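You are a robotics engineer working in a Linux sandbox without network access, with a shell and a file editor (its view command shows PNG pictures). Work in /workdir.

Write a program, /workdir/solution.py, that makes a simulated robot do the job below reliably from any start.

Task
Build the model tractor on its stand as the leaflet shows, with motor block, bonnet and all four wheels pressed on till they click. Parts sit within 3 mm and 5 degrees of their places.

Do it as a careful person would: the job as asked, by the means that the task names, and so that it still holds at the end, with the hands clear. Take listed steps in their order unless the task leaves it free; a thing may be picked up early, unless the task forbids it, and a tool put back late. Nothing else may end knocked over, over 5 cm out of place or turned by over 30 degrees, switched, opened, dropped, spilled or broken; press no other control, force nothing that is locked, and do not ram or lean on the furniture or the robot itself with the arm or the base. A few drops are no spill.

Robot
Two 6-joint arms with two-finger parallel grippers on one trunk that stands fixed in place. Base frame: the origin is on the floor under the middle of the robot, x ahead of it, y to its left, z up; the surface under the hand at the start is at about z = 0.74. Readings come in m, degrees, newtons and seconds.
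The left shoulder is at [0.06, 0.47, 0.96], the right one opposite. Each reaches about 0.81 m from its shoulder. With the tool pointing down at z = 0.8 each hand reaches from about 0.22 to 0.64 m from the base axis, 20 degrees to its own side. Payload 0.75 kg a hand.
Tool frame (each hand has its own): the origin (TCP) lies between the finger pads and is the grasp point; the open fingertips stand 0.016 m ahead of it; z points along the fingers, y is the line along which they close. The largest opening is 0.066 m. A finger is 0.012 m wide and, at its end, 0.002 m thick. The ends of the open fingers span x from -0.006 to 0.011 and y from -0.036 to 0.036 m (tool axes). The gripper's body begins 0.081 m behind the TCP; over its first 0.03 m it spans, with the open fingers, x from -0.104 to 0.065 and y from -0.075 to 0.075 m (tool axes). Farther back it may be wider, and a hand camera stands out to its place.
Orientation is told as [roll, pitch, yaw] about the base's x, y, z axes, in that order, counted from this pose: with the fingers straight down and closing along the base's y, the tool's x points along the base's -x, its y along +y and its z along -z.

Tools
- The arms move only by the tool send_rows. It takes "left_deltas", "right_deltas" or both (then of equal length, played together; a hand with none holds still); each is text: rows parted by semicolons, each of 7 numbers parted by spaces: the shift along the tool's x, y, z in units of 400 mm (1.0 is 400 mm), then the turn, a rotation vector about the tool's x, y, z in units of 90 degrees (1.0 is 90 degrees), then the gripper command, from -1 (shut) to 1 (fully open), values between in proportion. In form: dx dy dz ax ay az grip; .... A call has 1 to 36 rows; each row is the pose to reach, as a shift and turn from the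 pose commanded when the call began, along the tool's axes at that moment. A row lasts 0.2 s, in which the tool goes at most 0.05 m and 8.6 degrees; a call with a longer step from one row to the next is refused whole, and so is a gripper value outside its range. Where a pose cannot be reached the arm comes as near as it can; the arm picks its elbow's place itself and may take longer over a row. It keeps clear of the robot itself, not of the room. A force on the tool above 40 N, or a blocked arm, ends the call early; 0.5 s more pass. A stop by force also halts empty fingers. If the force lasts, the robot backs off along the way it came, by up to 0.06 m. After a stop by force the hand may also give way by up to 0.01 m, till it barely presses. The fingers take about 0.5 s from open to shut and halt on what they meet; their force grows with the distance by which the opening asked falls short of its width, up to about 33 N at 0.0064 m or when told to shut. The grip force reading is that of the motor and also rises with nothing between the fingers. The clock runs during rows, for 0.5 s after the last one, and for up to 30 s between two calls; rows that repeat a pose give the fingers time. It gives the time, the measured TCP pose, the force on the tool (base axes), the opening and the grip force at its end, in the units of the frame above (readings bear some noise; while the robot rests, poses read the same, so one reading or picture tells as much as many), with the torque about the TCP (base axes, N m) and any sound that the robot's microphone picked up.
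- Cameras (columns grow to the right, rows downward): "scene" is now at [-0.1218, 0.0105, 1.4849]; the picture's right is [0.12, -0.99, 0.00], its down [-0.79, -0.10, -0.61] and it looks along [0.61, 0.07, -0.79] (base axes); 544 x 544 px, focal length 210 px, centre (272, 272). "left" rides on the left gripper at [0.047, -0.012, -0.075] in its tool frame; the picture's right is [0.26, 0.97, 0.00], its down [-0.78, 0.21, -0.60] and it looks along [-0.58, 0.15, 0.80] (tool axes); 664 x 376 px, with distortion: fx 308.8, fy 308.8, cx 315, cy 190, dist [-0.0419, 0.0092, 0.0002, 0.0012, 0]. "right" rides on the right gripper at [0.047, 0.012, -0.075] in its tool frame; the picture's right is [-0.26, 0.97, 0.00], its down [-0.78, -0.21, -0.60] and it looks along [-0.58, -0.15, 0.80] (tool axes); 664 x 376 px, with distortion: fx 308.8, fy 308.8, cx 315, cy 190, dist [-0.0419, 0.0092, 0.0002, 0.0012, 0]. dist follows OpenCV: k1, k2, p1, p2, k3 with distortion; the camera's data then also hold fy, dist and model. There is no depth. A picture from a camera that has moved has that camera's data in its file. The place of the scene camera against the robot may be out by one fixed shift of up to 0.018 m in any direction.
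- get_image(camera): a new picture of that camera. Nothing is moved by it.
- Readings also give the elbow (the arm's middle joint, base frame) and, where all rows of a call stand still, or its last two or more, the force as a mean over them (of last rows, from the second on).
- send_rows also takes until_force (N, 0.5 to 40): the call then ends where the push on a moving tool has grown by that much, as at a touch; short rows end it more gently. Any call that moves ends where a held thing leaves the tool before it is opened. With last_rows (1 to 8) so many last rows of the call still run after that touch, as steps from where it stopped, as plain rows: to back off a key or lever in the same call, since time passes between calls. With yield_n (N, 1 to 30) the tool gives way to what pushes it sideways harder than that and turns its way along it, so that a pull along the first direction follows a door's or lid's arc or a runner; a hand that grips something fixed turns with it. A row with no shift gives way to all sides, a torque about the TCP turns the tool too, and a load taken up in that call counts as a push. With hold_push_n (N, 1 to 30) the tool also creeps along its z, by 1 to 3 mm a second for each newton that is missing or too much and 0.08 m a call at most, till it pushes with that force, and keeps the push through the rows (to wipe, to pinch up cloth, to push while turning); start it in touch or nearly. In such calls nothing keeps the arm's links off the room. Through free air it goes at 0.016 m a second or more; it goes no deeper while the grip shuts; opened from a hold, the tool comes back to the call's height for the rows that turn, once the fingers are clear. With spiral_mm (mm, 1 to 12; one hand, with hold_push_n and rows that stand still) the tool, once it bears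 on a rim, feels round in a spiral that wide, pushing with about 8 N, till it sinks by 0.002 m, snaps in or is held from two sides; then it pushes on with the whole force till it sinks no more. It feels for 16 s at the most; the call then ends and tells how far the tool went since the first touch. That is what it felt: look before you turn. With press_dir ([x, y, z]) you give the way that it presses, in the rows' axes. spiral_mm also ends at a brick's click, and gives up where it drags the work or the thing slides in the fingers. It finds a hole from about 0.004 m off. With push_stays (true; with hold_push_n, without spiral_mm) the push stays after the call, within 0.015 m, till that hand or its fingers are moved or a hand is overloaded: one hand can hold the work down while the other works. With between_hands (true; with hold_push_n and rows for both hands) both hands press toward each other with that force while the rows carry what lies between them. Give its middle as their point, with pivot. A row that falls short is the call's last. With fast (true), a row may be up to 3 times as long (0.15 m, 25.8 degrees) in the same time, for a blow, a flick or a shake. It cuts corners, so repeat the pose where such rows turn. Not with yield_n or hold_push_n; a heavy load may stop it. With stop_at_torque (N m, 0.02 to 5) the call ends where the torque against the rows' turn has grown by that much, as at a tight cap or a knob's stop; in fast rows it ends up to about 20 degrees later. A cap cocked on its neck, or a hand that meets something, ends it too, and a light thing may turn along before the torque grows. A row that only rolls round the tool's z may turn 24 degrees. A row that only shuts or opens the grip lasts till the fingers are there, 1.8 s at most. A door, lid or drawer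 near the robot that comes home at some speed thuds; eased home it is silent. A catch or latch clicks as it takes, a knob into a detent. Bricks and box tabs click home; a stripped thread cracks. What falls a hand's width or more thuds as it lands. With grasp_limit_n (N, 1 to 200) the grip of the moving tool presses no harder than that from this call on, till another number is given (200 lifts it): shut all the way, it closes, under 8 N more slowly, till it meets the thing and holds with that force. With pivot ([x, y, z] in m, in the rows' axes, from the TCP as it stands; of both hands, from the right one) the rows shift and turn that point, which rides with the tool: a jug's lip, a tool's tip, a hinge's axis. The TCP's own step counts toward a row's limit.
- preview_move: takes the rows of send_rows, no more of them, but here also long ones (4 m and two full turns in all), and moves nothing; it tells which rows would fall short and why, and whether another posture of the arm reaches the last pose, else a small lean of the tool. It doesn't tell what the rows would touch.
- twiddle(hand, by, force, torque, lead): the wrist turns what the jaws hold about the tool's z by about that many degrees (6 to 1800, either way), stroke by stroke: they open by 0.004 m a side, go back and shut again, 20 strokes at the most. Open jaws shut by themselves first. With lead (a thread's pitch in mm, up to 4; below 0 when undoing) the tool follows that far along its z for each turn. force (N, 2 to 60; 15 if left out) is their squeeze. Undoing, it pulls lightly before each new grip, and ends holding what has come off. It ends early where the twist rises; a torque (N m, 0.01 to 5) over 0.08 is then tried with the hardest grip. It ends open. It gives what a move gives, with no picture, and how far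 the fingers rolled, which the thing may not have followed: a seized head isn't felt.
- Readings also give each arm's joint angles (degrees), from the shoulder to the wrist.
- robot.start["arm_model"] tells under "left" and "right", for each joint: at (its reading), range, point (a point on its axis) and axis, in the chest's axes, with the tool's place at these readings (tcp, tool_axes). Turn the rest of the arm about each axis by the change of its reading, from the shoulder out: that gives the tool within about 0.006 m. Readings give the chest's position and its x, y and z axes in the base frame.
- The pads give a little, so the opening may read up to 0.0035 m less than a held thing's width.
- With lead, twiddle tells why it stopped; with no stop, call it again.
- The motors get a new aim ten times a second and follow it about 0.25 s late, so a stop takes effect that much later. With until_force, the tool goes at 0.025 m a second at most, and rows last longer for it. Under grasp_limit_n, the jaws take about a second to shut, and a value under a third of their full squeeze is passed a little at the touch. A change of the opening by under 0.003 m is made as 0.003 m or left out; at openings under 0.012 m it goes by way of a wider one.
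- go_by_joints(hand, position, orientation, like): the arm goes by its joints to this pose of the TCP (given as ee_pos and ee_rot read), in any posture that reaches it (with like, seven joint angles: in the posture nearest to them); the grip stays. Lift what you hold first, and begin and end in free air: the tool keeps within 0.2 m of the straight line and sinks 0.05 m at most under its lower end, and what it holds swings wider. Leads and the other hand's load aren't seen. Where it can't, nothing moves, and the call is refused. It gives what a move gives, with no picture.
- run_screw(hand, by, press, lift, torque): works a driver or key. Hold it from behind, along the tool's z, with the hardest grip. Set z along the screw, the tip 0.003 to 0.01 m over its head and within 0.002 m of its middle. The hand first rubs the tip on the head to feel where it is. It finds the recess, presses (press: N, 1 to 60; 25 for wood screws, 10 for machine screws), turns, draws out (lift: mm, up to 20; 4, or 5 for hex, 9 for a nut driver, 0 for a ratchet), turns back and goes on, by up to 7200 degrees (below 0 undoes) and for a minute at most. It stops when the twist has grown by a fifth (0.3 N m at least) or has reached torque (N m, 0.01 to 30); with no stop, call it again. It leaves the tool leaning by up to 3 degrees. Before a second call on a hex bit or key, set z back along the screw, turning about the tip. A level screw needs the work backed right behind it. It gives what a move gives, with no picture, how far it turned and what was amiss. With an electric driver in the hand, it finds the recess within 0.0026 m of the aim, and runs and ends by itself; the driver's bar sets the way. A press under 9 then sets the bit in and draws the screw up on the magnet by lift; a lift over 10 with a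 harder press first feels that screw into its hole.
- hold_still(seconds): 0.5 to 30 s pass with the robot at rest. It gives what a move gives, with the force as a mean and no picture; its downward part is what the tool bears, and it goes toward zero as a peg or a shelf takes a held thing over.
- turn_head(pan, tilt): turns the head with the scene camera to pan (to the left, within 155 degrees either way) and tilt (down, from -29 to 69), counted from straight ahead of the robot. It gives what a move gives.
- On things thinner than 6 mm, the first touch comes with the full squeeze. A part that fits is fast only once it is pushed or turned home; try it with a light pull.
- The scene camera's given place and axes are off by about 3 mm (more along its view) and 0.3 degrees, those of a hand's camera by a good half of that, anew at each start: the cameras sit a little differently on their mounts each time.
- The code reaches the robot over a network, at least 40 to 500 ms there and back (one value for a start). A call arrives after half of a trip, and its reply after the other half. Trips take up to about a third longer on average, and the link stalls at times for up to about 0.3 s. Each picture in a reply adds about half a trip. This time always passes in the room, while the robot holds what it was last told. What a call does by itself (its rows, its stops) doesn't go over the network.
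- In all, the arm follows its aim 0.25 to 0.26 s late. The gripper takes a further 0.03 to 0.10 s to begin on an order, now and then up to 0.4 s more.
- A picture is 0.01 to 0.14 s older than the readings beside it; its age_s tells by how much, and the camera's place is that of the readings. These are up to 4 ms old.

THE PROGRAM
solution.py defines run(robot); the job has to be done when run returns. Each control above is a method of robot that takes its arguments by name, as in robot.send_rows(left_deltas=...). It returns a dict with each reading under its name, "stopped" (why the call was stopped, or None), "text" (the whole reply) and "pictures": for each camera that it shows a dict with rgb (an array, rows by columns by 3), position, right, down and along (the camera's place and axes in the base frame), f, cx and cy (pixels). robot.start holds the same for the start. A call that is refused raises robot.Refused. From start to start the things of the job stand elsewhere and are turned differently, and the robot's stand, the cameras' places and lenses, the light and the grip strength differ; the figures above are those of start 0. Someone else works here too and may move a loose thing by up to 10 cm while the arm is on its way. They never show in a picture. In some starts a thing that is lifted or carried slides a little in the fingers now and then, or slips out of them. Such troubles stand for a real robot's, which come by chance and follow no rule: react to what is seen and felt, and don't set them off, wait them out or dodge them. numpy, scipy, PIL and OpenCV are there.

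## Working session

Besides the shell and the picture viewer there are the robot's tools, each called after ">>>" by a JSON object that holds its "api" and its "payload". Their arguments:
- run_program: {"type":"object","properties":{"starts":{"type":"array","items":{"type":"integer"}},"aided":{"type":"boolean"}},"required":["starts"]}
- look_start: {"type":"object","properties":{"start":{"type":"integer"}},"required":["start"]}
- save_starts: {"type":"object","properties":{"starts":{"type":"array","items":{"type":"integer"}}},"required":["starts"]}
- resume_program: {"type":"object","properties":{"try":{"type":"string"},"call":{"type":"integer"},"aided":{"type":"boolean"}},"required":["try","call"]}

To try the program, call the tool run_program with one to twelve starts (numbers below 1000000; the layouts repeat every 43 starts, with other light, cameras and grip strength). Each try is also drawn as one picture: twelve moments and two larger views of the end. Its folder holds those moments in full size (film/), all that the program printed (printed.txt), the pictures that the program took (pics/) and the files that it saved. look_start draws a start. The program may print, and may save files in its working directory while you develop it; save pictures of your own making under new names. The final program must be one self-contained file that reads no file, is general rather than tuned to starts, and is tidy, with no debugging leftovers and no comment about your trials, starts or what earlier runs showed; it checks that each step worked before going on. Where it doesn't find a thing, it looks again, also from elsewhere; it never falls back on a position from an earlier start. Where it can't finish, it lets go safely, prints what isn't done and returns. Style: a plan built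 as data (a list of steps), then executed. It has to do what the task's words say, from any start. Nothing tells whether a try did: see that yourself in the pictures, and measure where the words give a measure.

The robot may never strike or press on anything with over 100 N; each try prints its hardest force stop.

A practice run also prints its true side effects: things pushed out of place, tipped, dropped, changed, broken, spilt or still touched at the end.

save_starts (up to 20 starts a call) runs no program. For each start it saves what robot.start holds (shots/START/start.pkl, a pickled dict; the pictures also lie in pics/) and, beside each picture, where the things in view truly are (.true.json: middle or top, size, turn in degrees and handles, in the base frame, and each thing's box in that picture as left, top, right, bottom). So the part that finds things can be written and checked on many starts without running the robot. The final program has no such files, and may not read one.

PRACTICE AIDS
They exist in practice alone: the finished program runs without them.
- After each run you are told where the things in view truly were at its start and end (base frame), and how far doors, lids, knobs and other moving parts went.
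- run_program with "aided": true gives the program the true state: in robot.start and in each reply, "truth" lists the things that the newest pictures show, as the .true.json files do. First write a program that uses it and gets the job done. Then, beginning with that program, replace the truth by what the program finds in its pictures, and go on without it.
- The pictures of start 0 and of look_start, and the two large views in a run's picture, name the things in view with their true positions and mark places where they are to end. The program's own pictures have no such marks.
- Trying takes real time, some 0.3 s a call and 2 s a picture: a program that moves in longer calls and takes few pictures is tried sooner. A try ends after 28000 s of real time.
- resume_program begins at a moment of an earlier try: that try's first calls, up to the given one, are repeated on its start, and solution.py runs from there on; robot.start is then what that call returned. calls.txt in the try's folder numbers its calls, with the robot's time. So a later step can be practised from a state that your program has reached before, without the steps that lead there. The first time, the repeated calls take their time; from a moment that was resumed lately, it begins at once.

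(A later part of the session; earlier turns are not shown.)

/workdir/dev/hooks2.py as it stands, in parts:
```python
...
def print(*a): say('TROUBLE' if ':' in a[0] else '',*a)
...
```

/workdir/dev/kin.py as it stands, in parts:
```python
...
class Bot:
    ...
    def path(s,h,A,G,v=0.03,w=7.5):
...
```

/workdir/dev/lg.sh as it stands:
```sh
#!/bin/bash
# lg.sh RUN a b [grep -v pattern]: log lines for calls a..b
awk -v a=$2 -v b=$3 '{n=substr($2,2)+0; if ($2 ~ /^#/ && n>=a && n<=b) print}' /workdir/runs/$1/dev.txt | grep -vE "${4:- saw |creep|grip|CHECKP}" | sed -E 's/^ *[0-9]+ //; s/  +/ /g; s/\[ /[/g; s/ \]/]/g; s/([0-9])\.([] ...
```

View /workdir/v/m.png

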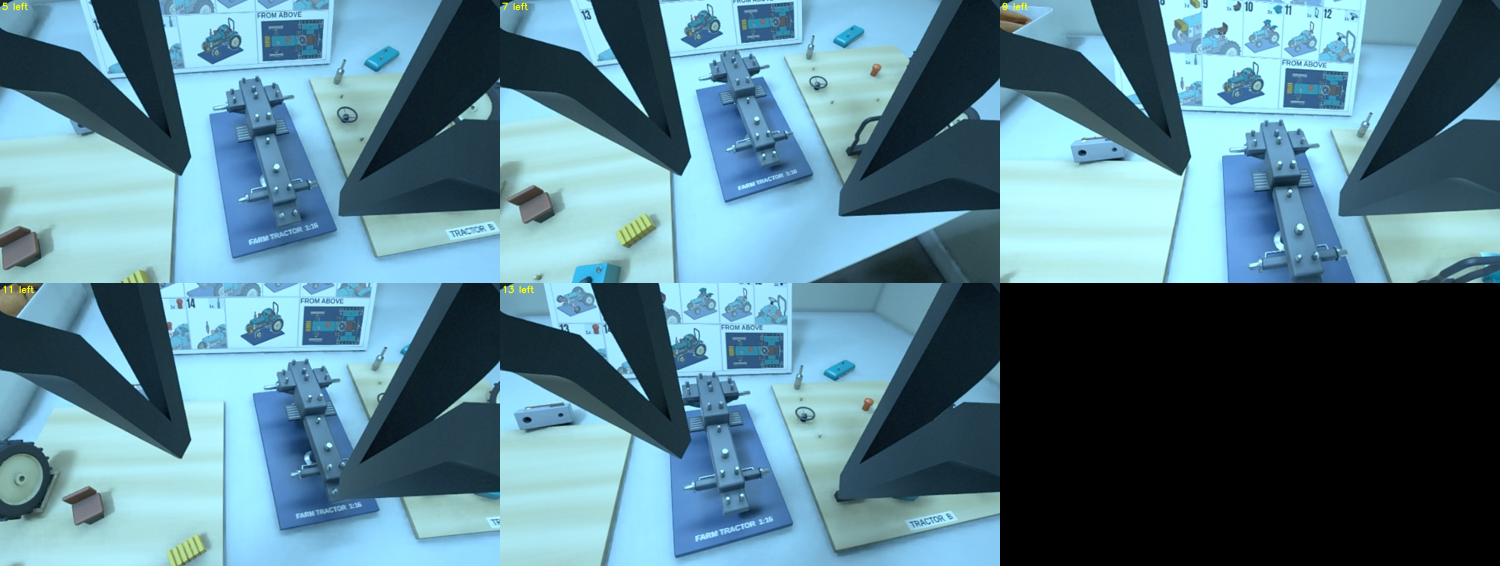

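```bash
cd /workdir; cat src/c0_colours.py; sed -n 1,200p src/d_vision.py; ls shots | wc -l; ls shots | sort -n | tr '\n' ' '
```

```text
# ---------------------------------------------------------------- what the things look like

# Log brightness, log red over green and log green over blue against the table's white: mean and spread of each.
COLOURS = {
    'blue': (-0.75, 0.45, -0.09, 0.06, -0.26, 0.07),
    'frame': (-0.75, 0.50, 0.00, 0.035, -0.05, 0.045),
    'black': (-1.40, 0.45, 0.07, 0.07, 0.05, 0.10),
    'steel': (-0.60, 0.55, 0.02, 0.11, 0.05, 0.10),
    'teal': (-0.80, 0.45, -0.70, 0.30, -0.02, 0.06),
    'grey': (-0.52, 0.35, 0.035, 0.045, 0.01, 0.07),
    'cream': (-0.30, 0.45, 0.085, 0.055, 0.20, 0.10),
    'yellow': (-0.60, 0.45, 0.29, 0.10, 0.90, 0.25),
    'brown': (-1.08, 0.40, 0.44, 0.11, 0.22, 0.11),
    'red': (-0.85, 0.40, 0.75, 0.16, 0.45, 0.18),
    'copper': (-1.05, 0.35, 0.40, 0.14, 0.28, 0.16),
    'orange': (-0.55, 0.35, 0.30, 0.18, 0.38, 0.22),
    'bars': (-1.00, 0.50, 0.11, 0.08, 0.20, 0.15),
    'pipe': (-0.70, 0.35, 0.06, 0.07, 0.07, 0.11),
    'table': (-0.05, 0.35, 0.00, 0.025, 0.00, 0.035),
    'wood': (-0.18, 0.35, 0.15, 0.035, 0.24, 0.055),
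}
COLOUR_NAMES = list(COLOURS)
COLOUR_MEANS = np.array(list(COLOURS.values()), np.float32)[:, 0::2]
COLOUR_SPREADS = np.array(list(COLOURS.values()), np.float32)[:, 1::2]
COLOUR_PEAKS = (COLOUR_SPREADS[-1].prod() / COLOUR_SPREADS.prod(1)) ** 0.25
CREAM = COLOUR_NAMES.index('cream')
# ---------------------------------------------------------------- pictures

TABLE, BOARD = 740.0, 749.0


class Picture:
    """A camera picture with its lens, its colours measured against white, and where it was taken from."""

    def __init__(self, data):
        self.rgb = np.array(data['rgb'], np.float32)
        self.height, self.width = self.rgb.shape[:2]
        self.focal = data['f']
        self.matrix = np.array([[data['f'], 0, data['cx']], [0, data.get('fy', data['f']), data['cy']], [0, 0, 1.0]])
        self.lens = np.array(data.get('dist', np.zeros(5)), float)
        self.read_pose = squared_up([data['right'], data['down'], data['along']], np.array(data['position']) * 1000)
        self.pose = self.read_pose
        self.white = np.full(3, 200.0, np.float32)
        self.blocked = np.full((self.height, self.width), np.inf, np.float32)

    def project(self, points):
        """Pixels of points given in the camera's axes."""
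        flat = points[..., :2] / np.maximum(points[..., 2:], 1.0)
        x, y = flat[..., 0], flat[..., 1]
        k1, k2, p1, p2, k3 = self.lens
        r = np.minimum(x * x + y * y, 3.0)
        swell = 1 + r * (k1 + r * (k2 + r * k3))
        bent = np.stack([x * swell + 2 * p1 * x * y + p2 * (r + 2 * x * x),
                         y * swell + 2 * p2 * x * y + p1 * (r + 2 * y * y)], -1)
        return bent * self.matrix.diagonal()[:2] + self.matrix[:2, 2]

    def rays(self, pixels):
        flat = cv2.undistortPoints(np.asarray(pixels, float).reshape(-1, 1, 2), self.matrix, self.lens)[:, 0]
        return unit(np.c_[flat, np.ones(len(flat))])

    def shows(self, pixels, distance=1000.0, margin=3):
        """Which pixels lie in the picture and, at that distance, are not behind anything known."""
        u = np.clip(np.rint(pixels[..., 0]).astype(int), 0, self.width - 1)
        v = np.clip(np.rint(pixels[..., 1]).astype(int), 0, self.height - 1)
        inside = (u >= margin) & (u < self.width - margin) & (v >= margin) & (v < self.height - margin)
        return inside & (self.blocked[v, u] > distance)

    def block(self, model, where):
        """Notes how far away a known thing is in each pixel that it covers."""
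        in_camera = inverse(self.pose) @ where
        corners = self.project(apply(in_camera, model.corners))
        left, top = np.maximum(corners.min(0) - 8, 0).astype(int)
        right, bottom = np.minimum(corners.max(0) + 8, (self.width, self.height)).astype(int)
        if right > left + 2 and bottom > top + 2 and apply(in_camera, model.corners)[:, 2].max() > 0:
            grid = np.mgrid[top:bottom:2, left:right:2][::-1].transpose(1, 2, 0) + 0.5
            depth = model.cast(inverse(in_camera)[:3, 3], self.rays(grid) @ in_camera[:3, :3])[0].astype(np.float32)
            depth = depth.reshape(grid.shape[:2]).repeat(2, 0).repeat(2, 1)[:bottom - top, :right - left]
            patch = self.blocked[top:bottom, left:right]
            np.minimum(patch, cv2.erode(depth, np.ones((5, 5))), out=patch)

    def without(self, things):
        """A copy in which these things count as blocking the view."""
        picture = copy.copy(self)
        picture.blocked = self.blocked.copy()
        for thing in things:
            picture.block(thing.model.without_plate, thing.pose)
        return picture

    @cached_property
    def relief(self):
        """How much brighter each pixel is than its surroundings, in the channel that is the last to be clipped."""
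        blue = self.rgb[..., 2]
        around = cv2.medianBlur(blue[::4, ::4].clip(0, 255).astype(np.uint8), 25)
        return np.log((blue + 10) / (cv2.resize(around, blue.shape[::-1]).astype(np.float32) + 10)).clip(-0.3, 0.3)

    def pixels_of(self, points):
        return self.project(apply(inverse(self.pose), points))

    def ground(self, pixels, height=TABLE):
        """Where the rays through these pixels meet a level plane."""
        rays = self.rays(pixels) @ self.pose[:3, :3].T
        return self.pose[:3, 3] + rays * ((height - self.pose[2, 3]) / np.minimum(rays[:, 2:], -0.01))

    def grid(self, step):
        return np.mgrid[step // 2:self.height:step, step // 2:self.width:step][::-1].transpose(1, 2, 0)

    def sample(self, pixels):
        return cv2.remap(self.rgb, pixels.astype(np.float32), None, cv2.INTER_LINEAR, borderMode=cv2.BORDER_REPLICATE)

    def restore_red(self):
        """Where the red is clipped, gives warm colours the red that goes with their green and blue."""
        red, green, blue = np.moveaxis(self.rgb / self.white, -1, 0)
        warmth = np.clip(0.6 * np.log((green + 0.05) / (blue + 0.05)), 0, 0.15)
        clipped = np.clip((self.rgb[..., 0] - 238) / 10, 0, 1)
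        self.rgb[..., 0] += clipped * np.maximum(green * np.exp(warmth) - red, 0) * self.white[0]

    def tones(self, rgb):
        """Log brightness and two log colour ratios against white."""
        r, g, b = np.moveaxis(np.log((rgb + 6) / (self.white + 6) + 0.03), -1, 0)
        return np.stack([(r + g + b) / 3, r - g, g - b], -1)


def likeness(tones, colours, shade=0.0):
    """From 0 to 1: how well tones fit the colours with these indices, which may lie in some shade."""
    miss = tones - COLOUR_MEANS[colours]
    miss[..., 0] -= np.clip(miss[..., 0], -shade, 0)
    miss /= COLOUR_SPREADS[colours]
    return (1 + (miss * miss).sum(-1) / 8) ** -3


def colour_evidence(tones):
    """For each colour, the log odds against the table, the boards and the stand's plate. Cream may look just like a board."""
    fits = likeness(tones[..., None, :], np.arange(len(COLOURS))) * COLOUR_PEAKS
    plate = np.array(COLOUR_NAMES) == 'blue'
    ground = np.maximum(fits[..., -2:].max(-1, keepdims=True), fits[..., plate] * ~plate)
    odds = np.log((fits + 0.02) / (ground + 0.02)).astype(np.float32)
    odds[..., CREAM] = odds[..., CREAM].clip(-0.2)
    return odds


@dataclass
class Edges:
    """Visible edge points of a model, in its own axes, with the colours on either side."""
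    points: np.ndarray
    across: np.ndarray
    inner: np.ndarray
    outer: np.ndarray
    trust: np.ndarray
    source: tuple


def visible_edges(picture, model, in_camera, others=(), spacing=3.0):
    """others: (model, pose in the camera) of things that may hide the model or lie behind it."""
    eye = inverse(in_camera)[:3, 3]
    points, across, outline, edge, share = model.edges(eye, spacing / picture.focal)
    seen = apply(in_camera, points)
    keep = picture.shows(picture.project(seen), np.linalg.norm(seen, axis=1) - 1.5) & (seen[:, 2] > 25)
    points, across, outline, edge, share = (a[keep] for a in (points, across, outline, edge, share))
    owner = model.owner[edge]
    rays = points + across * 0.2 - eye
    distance = np.linalg.norm(rays, axis=1)
    rays = unit(rays)
    depth, hit, normal = model.cast(eye, rays, owner)
    inner, outer = model.colours[owner], np.where(hit < 0, -1, model.colours[hit])
    for other, other_in_camera in others:
        relative = inverse(other_in_camera) @ in_camera
        other_depth, other_hit, _ = other.cast(apply(relative, eye), rays @ relative[:3, :3].T)
        outer = np.where(other_depth < depth, other.colours[other_hit], outer)
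        depth = np.minimum(depth, other_depth)
    outer = np.where(outline, outer, inner)
    flush = np.einsum('eij,ej->ei', model.sides[edge], normal).max(1) > 0.9
    seam = outline & (outer == inner) & (depth < distance + 1.5) & flush
    keep = (depth > distance - 0.8 - model.radii[owner]) & ~seam
    trust = np.where(outer == inner, np.where(outline, 0.5, 0.35), 1.0)
    return Edges(points[keep], across[keep], inner[keep], outer[keep], trust[keep], (edge[keep], share[keep]))


def match_edges(picture, edges, in_camera, span):
    """Seeks each edge within span pixels across itself. Gives the offsets, their worth and their Jacobian."""
    seen = apply(in_camera, edges.points)
    pixels = picture.project(seen)
    nudged = [picture.project(seen + axis * 0.01) for axis in in_camera[:3, :3].T]
    moves = (np.stack(nudged, -1) - pixels[..., None]) / 0.01
    sight = unit(edges.points - inverse(in_camera)[:3, 3])
    along = unit(np.einsum('nij,nj->ni', moves, np.cross(sight, edges.across)))
    normal = along[:, ::-1] * [1, -1]
    normal *= np.sign(np.einsum('ni,nij,nj->n', normal, moves, edges.across))[:, None]
    steps = np.arange(-span - 3, span + 4)
    line = pixels[:, None] + normal[:, None] * steps[:, None]
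    rgb = sum(picture.sample(line + along[:, None] * side) for side in (-1.2, 0, 1.2)) / 3
    slope = np.linalg.norm(rgb[:, 2:] - rgb[:, :-2], axis=2)[:, 1:-1]
    before, here, after = slope[:, :-2], slope[:, 1:-1], slope[:, 2:]
    fine = 0.5 * (before - after) / np.minimum(before - 2 * here + after, -1e-6)
    offsets = steps[3:-3] + np.clip(fine, -0.5, 0.5)
    contrast = here / (rgb[:, 3:-3].mean(2) + 40)
    worth = contrast ** 2 / (contrast ** 2 + 0.15 ** 2) * ((here >= before) & (here > after))
    tones = picture.tones(rgb)
    inside = likeness(tones, edges.inner[:, None], 0.7)
    outside = np.where(edges.outer[:, None] < 0, 1 - 0.8 * likeness(tones, edges.inner[:, None]),
                       likeness(tones, edges.outer[:, None], 0.7))
    worth *= (0.1 + 0.9 * np.sqrt(inside[:, 1:-5])) * (0.1 + 0.9 * np.sqrt(outside[:, 5:-1]))
    worth *= picture.shows(line[:, 3:-3], np.linalg.norm(seen, axis=1)[:, None] - 1.5)
    best = (worth * np.exp(-(offsets / span) ** 2)).argmax(1)
    rows = np.arange(len(best))
    gradient = np.einsum('ni,nij->nj', normal, moves)
    return offsets[rows, best], worth[rows, best], np.c_[gradient, np.cross(edges.points, gradient)]


@dataclass
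class Fit:
    """A model's pose in the camera, how firmly the edges hold it, and the share of them that was found."""
    in_camera: np.ndarray
    information: np.ndarray
    support: float
    edges: int


def fit_edges(picture, model, expected, covariance, spans, start=None, others=(), more_pictures=()):
    """Draws the model onto the picture's edges, held toward the expected pose by the covariance."""
    fit = Fit(expected if start is None else start, np.zeros((6, 6)), 0.0, 0)
    prior = np.linalg.inv(covariance)
    for span in spans:
        matches = []
        for view in (picture, *more_pictures):
            in_view = inverse(view.pose) @ picture.pose @ fit.in_camera
            edges = visible_edges(view, model, in_view, others)
43
0 1 2 3 4 5 6 7 8 9 10 11 12 13 14 15 16 17 18 19 20 21 22 23 24 25 26 27 28 29 30 31 32 33 34 35 36 37 38 39 40 41 42 
```

>>> {"api": "save_starts", "payload": {"starts": [93,200,201,202,203,204,205,206,207,208,209,210,211,212,213,214,215,216,217,218]}}

```text
shots/93: start.pkl, pics/000_scene.true.json, pics/000_right.true.json, pics/000_left.true.json
shots/200: start.pkl, pics/000_scene.true.json, pics/000_right.true.json, pics/000_left.true.json
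shots/201: start.pkl, pics/000_scene.true.json, pics/000_right.true.json, pics/000_left.true.json
shots/202: start.pkl, pics/000_scene.true.json, pics/000_right.true.json, pics/000_left.true.json
shots/203: start.pkl, pics/000_scene.true.json, pics/000_right.true.json, pics/000_left.true.json
shots/204: start.pkl, pics/000_scene.true.json, pics/000_right.true.json, pics/000_left.true.json
shots/205: start.pkl, pics/000_scene.true.json, pics/000_right.true.json, pics/000_left.true.json
shots/206: start.pkl, pics/000_scene.true.json, pics/000_right.true.json, pics/000_left.true.json
shots/207: start.pkl, pics/000_scene.true.json, pics/000_right.true.json, pics/000_left.true.json
shots/208: start.pkl, pics/000_scene.true.json, pics/000_right.true.json, pics/000_left.true.json
shots/209: start.pkl, pics/000_scene.true.json, pics/000_right.true.json, pics/000_left.true.json
shots/210: start.pkl, pics/000_scene.true.json, pics/000_right.true.json, pics/000_left.true.json
shots/211: start.pkl, pics/000_scene.true.json, pics/000_right.true.json, pics/000_left.true.json
shots/212: start.pkl, pics/000_scene.true.json, pics/000_right.true.json, pics/000_left.true.json
shots/213: start.pkl, pics/000_scene.true.json, pics/000_right.true.json, pics/000_left.true.json
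shots/214: start.pkl, pics/000_scene.true.json, pics/000_right.true.json, pics/000_left.true.json
shots/215: start.pkl, pics/000_scene.true.json, pics/000_right.true.json, pics/000_left.true.json
shots/216: start.pkl, pics/000_scene.true.json, pics/000_right.true.json, pics/000_left.true.json
shots/217: start.pkl, pics/000_scene.true.json, pics/000_right.true.json, pics/000_left.true.json
shots/218: start.pkl, pics/000_scene.true.json, pics/000_right.true.json, pics/000_left.true.json
```

```bash
cd /workdir; sed -n 200,270p src/d_vision.py
```

```text
            edges = visible_edges(view, model, in_view, others)
            if len(edges.points) >= 8:
                matches.append((*match_edges(view, edges, in_view, span), edges.trust))
        if not matches:
            return Fit(fit.in_camera, np.zeros((6, 6)), 0.0, 0)
        offsets, worth, jacobian, trust = map(np.concatenate, zip(*matches))
        worth = worth * trust
        pull = prior @ untwist(inverse(fit.in_camera) @ expected)
        step = np.zeros(6)
        for pass_number in range(1, 6):
            weights = worth / (1 + ((offsets - jacobian @ step) / max(0.8, span / pass_number)) ** 2) ** 2
            weights *= 2 / np.sqrt(1 + weights.sum() / 4)
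            information = (jacobian.T * weights) @ jacobian
            step = np.linalg.solve(information + prior + spread(0.1, 60), (jacobian.T * weights) @ offsets + pull)
        found = worth * np.exp(-(offsets - jacobian @ step) ** 2 / 1.5)
        fit = Fit(fit.in_camera @ twist(step), information, found.sum() / trust.sum(), len(worth))
    return fit


# ---------------------------------------------------------------- searching a picture


def edge_field(image, scale):
    """Edge strength from 0 to 1 as a vector at twice the edge's angle."""
    across, down = (cv2.Sobel(image, cv2.CV_32F, dx, 1 - dx, scale=0.25) for dx in (1, 0))
    strength = (across * across + down * down).sum(2) + scale ** 2
    return np.dstack([(across * across - down * down).sum(2), 2 * (across * down).sum(2)]) / strength[..., None]


class Window:
    """The picture round one line of sight, as evidence for each colour and for edges."""

    def __init__(self, picture, centre, half_width, cell):
        self.axes, self.cell = swing(Z, unit(centre)), float(cell)
        self.half, self.pitch = int(half_width / cell), cell / np.linalg.norm(centre)
        steps = np.arange(-self.half, self.half + 1) * self.pitch
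        self.rays = apply(self.axes, unit(np.dstack([*np.meshgrid(steps, steps), np.ones((len(steps),) * 2)])))
        pixels = picture.project(self.rays * 1000)
        blurred = cv2.GaussianBlur(picture.rgb, (0, 0), max(0.5, 0.45 * self.pitch * picture.focal))
        rgb = cv2.remap(blurred, pixels.astype(np.float32), None, cv2.INTER_LINEAR)
        shown = cv2.erode(picture.shows(pixels, np.linalg.norm(centre) + 150).astype(np.float32), None)[..., None]
        self.evidence = colour_evidence(picture.tones(rgb)) * shown
        self.edges = cv2.GaussianBlur(edge_field(np.log(rgb + 40), 0.15) * shown, (0, 0), 0.7)
        self.relief = cv2.remap(picture.relief, pixels.astype(np.float32), None, cv2.INTER_LINEAR) * shown[..., 0]
        self.up = picture.pose[2, :3]

    def match(self, model, in_camera, slide=True):
        """The best score for the model, slid across the window if asked, and its pose there."""
        middle = apply(in_camera, model.middle)
        reach = min(self.half, int(model.reach / np.linalg.norm(middle) / self.pitch) + 3) if slide else self.half
        if slide:
            in_camera = swing(unit(middle), self.axes[:3, 2]) @ in_camera
        rays = self.rays[self.half - reach:self.half + reach + 1, self.half - reach:self.half + reach + 1]
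        _, hit, normal = model.cast(inverse(in_camera)[:3, 3], rays.reshape(-1, 3) @ in_camera[:3, :3])
        colour = np.where(hit < 0, -1, model.colours[hit]).reshape(rays.shape[:2])
        used = np.unique(model.colours)
        layers = (colour[..., None] == used).astype(np.float32)
        drawing = np.dstack([layers, 0.25 * normal.reshape(rays.shape) * (colour[..., None] >= 0)]).astype(np.float32)
        template = np.dstack([layers * self.cell ** 2, edge_field(drawing, 0.4) * self.cell * 12])
        image = np.dstack([self.evidence[..., used], self.edges])
        if model.main_colour == CREAM:
            shading = (colour == CREAM) * (normal @ (self.up @ in_camera[:3, :3]) - 0.35).reshape(colour.shape)
            template = np.dstack([template, (shading * self.cell ** 2 * 12).astype(np.float32)])
            image = np.dstack([image, self.relief])
        scores = sum(cv2.matchTemplate(image[..., i], template[..., i], cv2.TM_CCORR) for i in range(image.shape[2]))
        row, column = np.unravel_index(scores.argmax(), scores.shape)
        return scores.max(), swing(self.axes[:3, 2], self.rays[row + reach, column + reach]) @ in_camera
```

>>> {"api": "save_starts", "payload": {"starts": [219,220,221,222,223,224,225,226,227,228,229,230,231,232,233,234,235,236,237,238]}}

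```text
shots/219: start.pkl, pics/000_scene.true.json, pics/000_right.true.json, pics/000_left.true.json
shots/220: start.pkl, pics/000_scene.true.json, pics/000_right.true.json, pics/000_left.true.json
shots/221: start.pkl, pics/000_scene.true.json, pics/000_right.true.json, pics/000_left.true.json
shots/222: start.pkl, pics/000_scene.true.json, pics/000_right.true.json, pics/000_left.true.json
shots/223: start.pkl, pics/000_scene.true.json, pics/000_right.true.json, pics/000_left.true.json
shots/224: start.pkl, pics/000_scene.true.json, pics/000_right.true.json, pics/000_left.true.json
shots/225: start.pkl, pics/000_scene.true.json, pics/000_right.true.json, pics/000_left.true.json
shots/226: start.pkl, pics/000_scene.true.json, pics/000_right.true.json, pics/000_left.true.json
shots/227: start.pkl, pics/000_scene.true.json, pics/000_right.true.json, pics/000_left.true.json
shots/228: start.pkl, pics/000_scene.true.json, pics/000_right.true.json, pics/000_left.true.json
shots/229: start.pkl, pics/000_scene.true.json, pics/000_right.true.json, pics/000_left.true.json
shots/230: start.pkl, pics/000_scene.true.json, pics/000_right.true.json, pics/000_left.true.json
shots/231: start.pkl, pics/000_scene.true.json, pics/000_right.true.json, pics/000_left.true.json
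shots/232: start.pkl, pics/000_scene.true.json, pics/000_right.true.json, pics/000_left.true.json
shots/233: start.pkl, pics/000_scene.true.json, pics/000_right.true.json, pics/000_left.true.json
shots/234: start.pkl, pics/000_scene.true.json, pics/000_right.true.json, pics/000_left.true.json
shots/235: start.pkl, pics/000_scene.true.json, pics/000_right.true.json, pics/000_left.true.json
shots/236: start.pkl, pics/000_scene.true.json, pics/000_right.true.json, pics/000_left.true.json
shots/237: start.pkl, pics/000_scene.true.json, pics/000_right.true.json, pics/000_left.true.json
shots/238: start.pkl, pics/000_scene.true.json, pics/000_right.true.json, pics/000_left.true.json
```

>>> {"api": "save_starts", "payload": {"starts": [239,240,241,242,243,244,245,246,247,248,249,250,251,252,253,254,255,256,257,258]}}

```text
shots/239: start.pkl, pics/000_scene.true.json, pics/000_right.true.json, pics/000_left.true.json
shots/240: start.pkl, pics/000_scene.true.json, pics/000_right.true.json, pics/000_left.true.json
shots/241: start.pkl, pics/000_scene.true.json, pics/000_right.true.json, pics/000_left.true.json
shots/242: start.pkl, pics/000_scene.true.json, pics/000_right.true.json, pics/000_left.true.json
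shots/243: start.pkl, pics/000_scene.true.json, pics/000_right.true.json, pics/000_left.true.json
shots/244: start.pkl, pics/000_scene.true.json, pics/000_right.true.json, pics/000_left.true.json
shots/245: start.pkl, pics/000_scene.true.json, pics/000_right.true.json, pics/000_left.true.json
shots/246: start.pkl, pics/000_scene.true.json, pics/000_right.true.json, pics/000_left.true.json
shots/247: start.pkl, pics/000_scene.true.json, pics/000_right.true.json, pics/000_left.true.json
shots/248: start.pkl, pics/000_scene.true.json, pics/000_right.true.json, pics/000_left.true.json
shots/249: start.pkl, pics/000_scene.true.json, pics/000_right.true.json, pics/000_left.true.json
shots/250: start.pkl, pics/000_scene.true.json, pics/000_right.true.json, pics/000_left.true.json
shots/251: start.pkl, pics/000_scene.true.json, pics/000_right.true.json, pics/000_left.true.json
shots/252: start.pkl, pics/000_scene.true.json, pics/000_right.true.json, pics/000_left.true.json
shots/253: start.pkl, pics/000_scene.true.json, pics/000_right.true.json, pics/000_left.true.json
shots/254: start.pkl, pics/000_scene.true.json, pics/000_right.true.json, pics/000_left.true.json
shots/255: start.pkl, pics/000_scene.true.json, pics/000_right.true.json, pics/000_left.true.json
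shots/256: start.pkl, pics/000_scene.true.json, pics/000_right.true.json, pics/000_left.true.json
shots/257: start.pkl, pics/000_scene.true.json, pics/000_right.true.json, pics/000_left.true.json
shots/258: start.pkl, pics/000_scene.true.json, pics/000_right.true.json, pics/000_left.true.json
```

```bash
cd /workdir; export OMP_NUM_THREADS=1; cat > /tmp/t2.py <<'E'
import glob,cv2,numpy as np,os
rows=[]
for d in sorted(glob.glob('/workdir/shots/*')+glob.glob('/workdir/runs/01[79]_start*'),key=lambda d:d):
    for cam in('left','right'):
        f=d+f'/pics/000_{cam}.png'
        if not os.path.exists(f): continue
        im=cv2.imread(f)[...,::-1].astype(np.float32); px=cv2.blur(im,(5,5))[::4,::4].reshape(-1,3)
        br=px[px.mean(1)>0.7*np.percentile(px.mean(1),90)]; sat=(br.max(1)>250).mean()
        br=br[br.max(1)<252] if (br.max(1)<252).sum()>100 else br
        w=np.log(br[:,0]/br[:,2]); sel=br[(w>np.percentile(w,10))&(w<np.percentile(w,30))]
        c=np.median(sel/sel[:,1:2],axis=0)
        rows.append((np.log(c[0]),np.log(c[2]),np.percentile(px.mean(1),90),sat,d.split('/')[-1],cam,f))
A=np.array([r[:4] for r in rows]); print(len(A)); print(np.percentile(A,[0,1,5,25,50,75,95,99,100],axis=0).round(2))
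o=np.argsort(-np.hypot(A[:,0]-0.03,A[:,1]+0.04))
for i in o[:16]: print(np.round(rows[i][:4],2),rows[i][4:6])
sel=list(o[:12])+list(np.argsort(A[:,2])[:4])+list(np.argsort(-A[:,3])[:4])
ims=[]
for i in sel:
    im=cv2.resize(cv2.imread(rows[i][6])[::-1,::-1],(380,215)); cv2.putText(im,rows[i][4]+rows[i][5],(3,14),0,0.5,(0,255,255),1); ims.append(im)
cv2.imwrite('/workdir/v/m.png',np.vstack([np.hstack(ims[i:i+4]) for i in range(0,20,4)]))
E
python3 /tmp/t2.py
```

```text
254
[[-5.6000e-01 -1.3000e-01  1.3071e+02  0.0000e+00]
 [-1.1000e-01 -1.1000e-01  1.5716e+02  0.0000e+00]
 [-5.0000e-02 -9.0000e-02  1.7469e+02  0.0000e+00]
 [-1.0000e-02 -6.0000e-02  1.8998e+02  0.0000e+00]
 [ 1.0000e-02 -4.0000e-02  2.0450e+02  0.0000e+00]
 [ 3.0000e-02 -2.0000e-02  2.1461e+02  8.0000e-02]
 [ 6.0000e-02  2.0000e-02  2.4209e+02  3.5000e-01]
 [ 7.0000e-02  6.0000e-02  2.5222e+02  6.0000e-01]
 [ 1.1000e-01  2.5000e-01  2.5457e+02  7.2000e-01]]
[ -0.56   0.25 200.28   0.39] ('019_start93', 'left')
[ -0.56   0.25 200.29   0.39] ('93', 'left')
[-1.0000e-01  6.0000e-02  1.9145e+02  0.0000e+00] ('38', 'left')
[-1.1000e-01  3.0000e-02  1.8919e+02  0.0000e+00] ('245', 'right')
[-1.0000e-01  5.0000e-02  2.1694e+02  0.0000e+00] ('30', 'left')
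[ 1.1000e-01 -1.3000e-01  1.8959e+02  1.0000e-01] ('231', 'right')
[-6.0000e-02  4.0000e-02  2.1424e+02  0.0000e+00] ('257', 'left')
[-5.0000e-02  4.0000e-02  1.8784e+02  0.0000e+00] ('4', 'right')
[-6.0000e-02  2.0000e-02  2.1039e+02  0.0000e+00] ('220', 'left')
[-6.0000e-02  1.0000e-02  2.1119e+02  0.0000e+00] ('253', 'left')
[-4.0000e-02  3.0000e-02  2.1943e+02  6.0000e-02] ('208', 'right')
[-2.0000e-02  4.0000e-02  2.0617e+02  0.0000e+00] ('245', 'left')
[-6.0000e-02  0.0000e+00  1.9949e+02  0.0000e+00] ('207', 'right')
[-2.0000e-02 -1.2000e-01  1.9469e+02  0.0000e+00] ('019_start100', 'left')
[-4.0000e-02  3.0000e-02  1.9697e+02  0.0000e+00] ('205', 'left')
[-5.0000e-02  1.0000e-02  1.9182e+02  0.0000e+00] ('019_start100', 'right')
```

View /workdir/v/m.png

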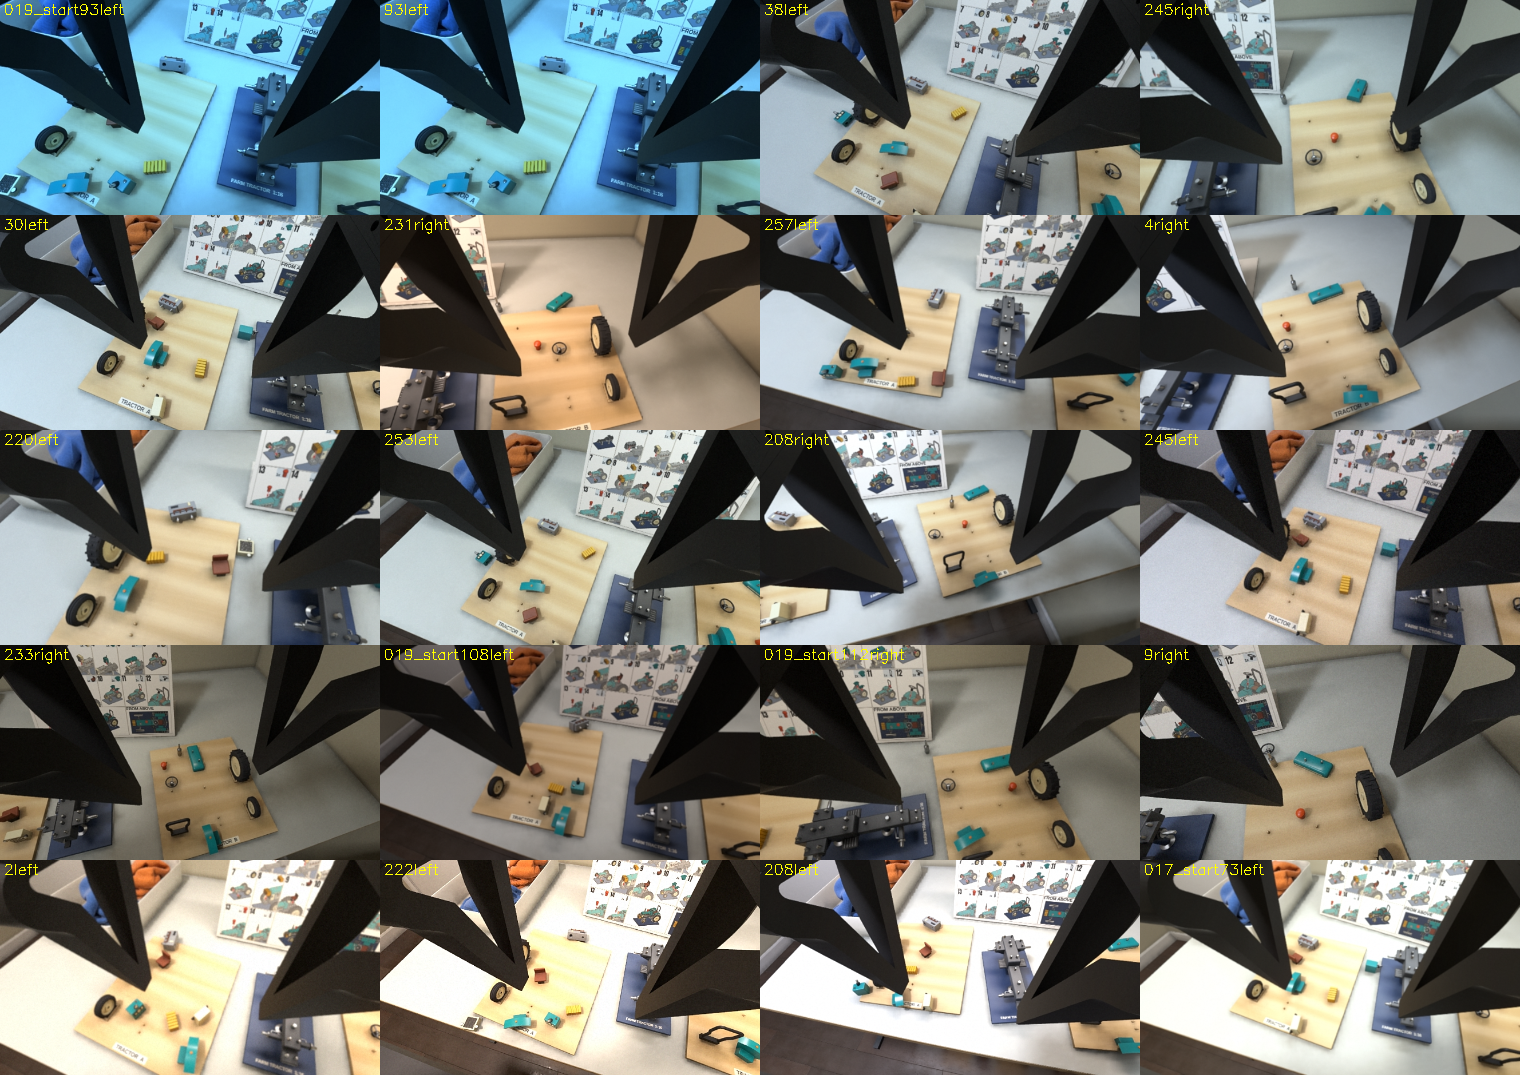

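```bash
cd /workdir; dev/lg.sh 019_start98 200 292 'CHECKP|creep| chassis |ways' 230 | head -70
```

```text
#201 saw l dash 0.45 184 [-0.3 0 1.1] [-0.3 -0.1 -0.1]
#201 < sits True dash@[324 -5 843] tilt0 yaw-6 TRUE[-0 0 -1] tilt0 yaw-6
#201 ===== 5 fit the bonnet
#210 saw r bonnet 0.44 198 [0.3 0.5 0.9] [0.2 -0 0.1]
#210 < inspect True bonnet@[605 -243 759] tilt11 yaw-133 TRUE[-2 1 0] tilt11 yaw-135
#210 < pick Hold(72 right w33 tcp[606 -245 770] z[-0.01 0.19 -0.98] x[0.7 0.7 0.1] inpart z[-0.3 0 -1] y[-0 1 0] p[2 0 22])
#213 saw r bonnet 0.42 253 [-0.2 -1 -0.4] [-0.2 0.3 0]
#217 grip 0 gap 32.0 27.9
#217 < pick bonnet@[605 -244 758] tilt11 yaw-133
#219 saw r bonnet 0.47 299 [-1.4 -0.1 0.6] [0.6 0.8 -0.4]
#219 < stop Hold(61 right w33 tcp[310 -399 764] z[-0.25 -0.01 -0.97] x[-1 -0 0.3] inpart z[-0.3 -0 -1] y[-0 1 -0] p[0 0 24])
#220 >> stopped in row 26 (right hand): the held thing left the tool; the commanded pose is now the measured one
#220 TROUBLE fit the bonnet: the bonnet slipped out of the fingers
#221 grip 66.0 gap 66.0 0.0
#224 < refind_chassis
#228 < inspect False bonnet@[324 -398 760] tilt1 yaw-0 TRUE[13 -104 -9] tilt0 yaw-41
#236 < sightings bonnet [343 -503 749] 7983/0.42
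#244 saw r bonnet 0.39 190 [-0.2 -0.2 0.2] [-0.2 -0.4 -0.1]
#244 < inspect True bonnet@[339 -503 751] tilt1 yaw-40 TRUE[-2 1 0] tilt0 yaw-41
#244 < pick Hold(5 right w33 tcp[337 -502 763] z[0.01 0.01 -1] x[-0.8 0.6 -0] inpart z[0 -0 -1] y[-0 1 0] p[-2 0 23])
#246 saw r bonnet 0.35 243 [0.1 0.2 0.8] [-0.4 0.1 0.1]
#250 grip 0 gap 32.3 28.0
#250 < pick bonnet@[340 -503 751] tilt1 yaw-39
#251 >> stopped in row 5 (right hand): the held thing left the tool; the commanded pose is now the measured one
#251 TROUBLE fit the bonnet: the bonnet slipped out of the fingers
#253 grip 66.0 gap 66.0 0.1
#256 < refind_chassis
#264 saw r bonnet 0.4 179 [-0.3 -0.4 0.3] [0.4 -0.1 0]
#264 < inspect True bonnet@[349 -495 751] tilt1 yaw-39 TRUE[-3 1 -0] tilt0 yaw-40
#264 < pick Hold(5 right w33 tcp[348 -494 764] z[-0.01 -0.01 -1] x[-0.8 0.6 0] inpart z[0 -0 -1] y[-0 1 0] p[-2 0 23])
#266 saw r bonnet 0.36 239 [-0.3 0.1 0.7] [-0.5 0 -0.1]
#270 grip 0 gap 32.3 27.7
#270 < pick bonnet@[349 -495 752] tilt1 yaw-39
#271 >> stopped in row 4 (right hand): the held thing left the tool; the commanded pose is now the measured one
#271 TROUBLE fit the bonnet: the bonnet slipped out of the fingers
#273 grip 66.0 gap 66.0 0.0
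#276 < refind_chassis
#284 saw r bonnet 0.38 180 [-0.5 0.1 -0.3] [0 0.1 0.1]
#284 < inspect True bonnet@[347 -497 751] tilt3 yaw-43 TRUE[-4 1 -0] tilt0 yaw-44
#284 < pick Hold(5 right w33 tcp[345 -496 764] z[0.03 0.03 -1] x[-0.7 0.7 -0] inpart z[0 -0 -1] y[-0 1 0] p[-2 0 23])
#286 saw r bonnet 0.35 244 [-0 -0.6 0.7] [-0.8 0.3 -0.1]
#290 grip 0 gap 32.0 27.6
#290 < pick bonnet@[348 -497 752] tilt2 yaw-43
#291 >> stopped in row 4 (right hand): the force on the tool passed its limit at 40 N (the readings are from after the stop); the commanded pose is now the measured one
#291 TROUBLE fit the bonnet: the bonnet slipped out of the fingers
```

```bash
cd /workdir; dev/lg.sh 019_start108 222 318 'CHECKP|creep| chassis |ways' 230 | head -60; sed -n '/^def bonnet/,/^def /p' src/c1_models.py
```

```text
#222 f.push 4 0.0 [0.8 0.4 0.3] r[0.2 0 -0.1] F [2 -5 10] 
#224 saw l dash 0.28 236 [-0.1 0.2 -0.2] [-0.1 -0.3 -0.1]
#224 f.watch True [-0.1 -0.2 0.5] r[0.2 -0.1 -0.5] F [4 -8 10] 
#224 f.slide_on True [-0.1 -0.2 0.5] r[0.2 -0.1 -0.5] F [4 -8 10] 
#225 grip 45 gap 44.9 0.2
#227 saw l dash 0.3 189 [0.2 -0.2 0.8] [-0.2 -0.1 -0.7]
#227 < sits True dash@[389 -2 843] tilt0 yaw179 TRUE[2 -1 -1] tilt0 yaw179
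#227 ===== 5 fit the bonnet
#236 saw r bonnet 0.48 151 [-0 0 -0.1] [0.2 -0.1 -0.1]
#236 < inspect True bonnet@[606 -264 757] tilt13 yaw-67 TRUE[3 2 1] tilt13 yaw-66
#236 < pick Hold(71 right w33 tcp[603 -258 771] z[-0.03 0.08 -1] x[0.4 -0.9 -0.1] inpart z[-0 0.2 -1] y[0 -1 -0.2] p[-8 -3 23])
#238 saw r bonnet 0.49 217 [-1.5 0.3 -1.3] [0.2 0.4 0.1]
#242 grip 0 gap 31.6 32.4
#242 < pick bonnet@[607 -263 757] tilt5 yaw-68
#243 >> stopped in row 4 (right hand): the held thing left the tool; the commanded pose is now the measured one
#243 TROUBLE fit the bonnet: the bonnet slipped out of the fingers
#245 grip 66.0 gap 66.0 0.1
#248 < refind_chassis
#256 saw r bonnet 0.37 212 [0.3 -0.3 0.5] [0.2 0.1 0.1]
#256 < inspect True bonnet@[620 -258 755] tilt9 yaw-73 TRUE[3 2 1] tilt10 yaw-72
#256 < pick Hold(89 right w33 tcp[618 -257 767] z[0.05 0.05 -1] x[-0.3 1 0] inpart z[0 0.2 -1] y[-0 1 0.2] p[-2 -3 23])
#258 saw r bonnet 0.39 237 [-0 0.7 1.1] [0.3 0.7 0.1]
#262 grip 0 gap 31.6 32.0
#262 < pick bonnet@[621 -258 755] tilt4 yaw-73
#263 >> stopped in row 2 (right hand): the held thing left the tool; the commanded pose is now the measured one
#263 TROUBLE fit the bonnet: the bonnet slipped out of the fingers
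#265 grip 66.0 gap 66.0 0.0
#268 < refind_chassis
#276 saw r bonnet 0.47 174 [0.2 -0.2 0.1] [0.4 0.5 0.3]
#276 < inspect True bonnet@[632 -254 752] tilt2 yaw-73 TRUE[2 2 -1] tilt0 yaw-73
#276 < pick Hold(71 right w33 tcp[628 -253 764] z[0.17 0.07 -0.98] x[-0.3 1 0] inpart z[0 0.2 -1] y[0 1 0.2] p[-2 -3 23])
#278 saw r bonnet 0.42 235 [-1.4 0 1.1] [0.6 0.3 0.1]
#282 grip 0 gap 0.0 19.2
#283 grip 16 gap 16.0 0.1
#284 TROUBLE fit the bonnet: the fingers did not close on the bonnet as they should
#285 grip 66.0 gap 66.0 0.1
#287 < refind_chassis
#295 saw r bonnet 0.46 178 [-0.1 -0.1 -0.5] [0.5 0.4 0.2]
#295 < inspect True bonnet@[648 -248 751] tilt1 yaw-71 TRUE[2 2 -0] tilt0 yaw-71
#295 < pick Hold(81 right w33 tcp[644 -247 763] z[0.21 0.08 -0.97] x[-0.3 0.9 0] inpart z[-0 0.2 -1] y[-0 1 0.2] p[-2 -3 23])
#297 saw r bonnet 0.4 240 [-0.6 -0.1 1.6] [0.2 0.5 0.1]
#302 grip 0 gap 32.6 32.2
#302 < pick bonnet@[646 -248 752] tilt12 yaw-71
#303 >> stopped in row 5 (right hand): the held thing left the tool; the commanded pose is now the measured one
#303 TROUBLE fit the bonnet: the bonnet slipped out of the fingers
#305 grip 66.0 gap 66.0 0.0
#308 < refind_chassis
#316 saw r bonnet 0.47 172 [-0.1 -0.1 -0] [0.1 -0.1 -0.1]
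#316 < inspect True bonnet@[662 -242 752] tilt1 yaw-72 TRUE[2 1 -1] tilt0 yaw-72
#316 < pick NOHOLD
#316 TROUBLE fit the bonnet: there is no way to take the bonnet
#318 < refind_chassis
#318 FAILED fit the bonnet
#318 ===== 6 fit the left rear wheel
def bonnet():
    def section(x, half_width, height, radius):
        shoulder = [(x, half_width - radius + radius * np.cos(t), height - radius + radius * np.sin(t))
                    for t in np.radians([0, 30, 60, 90])]
        half = [(x, half_width, 0)] + shoulder
        return half + [(x, -y, z) for x, y, z in half[::-1]]

    sections = [section(-40.5, 16.0, 14.0, 5.6), section(34.0, 16.0, 14.0, 5.6), section(37.3, 15.5, 13.2, 5.6),
                section(39.7, 14.2, 11.0, 4.5), section(40.5, 12.4, 8.0, 2.8)]
    stripes = [box(-36.0, 32.0, side * 15.9, side * 16.4, 3.0, 5.5, 'cream') for side in SIDES]
    return [Solid(np.array(sections, float), 'teal'), peg(-15.8, -4.8, 14), peg(18.7, 4.8, 14),
            socket(5.6, 0, 3.2), socket(-24.4, 0, 2.2), *stripes]


def wheel(radius, width, rim, bevel):
```

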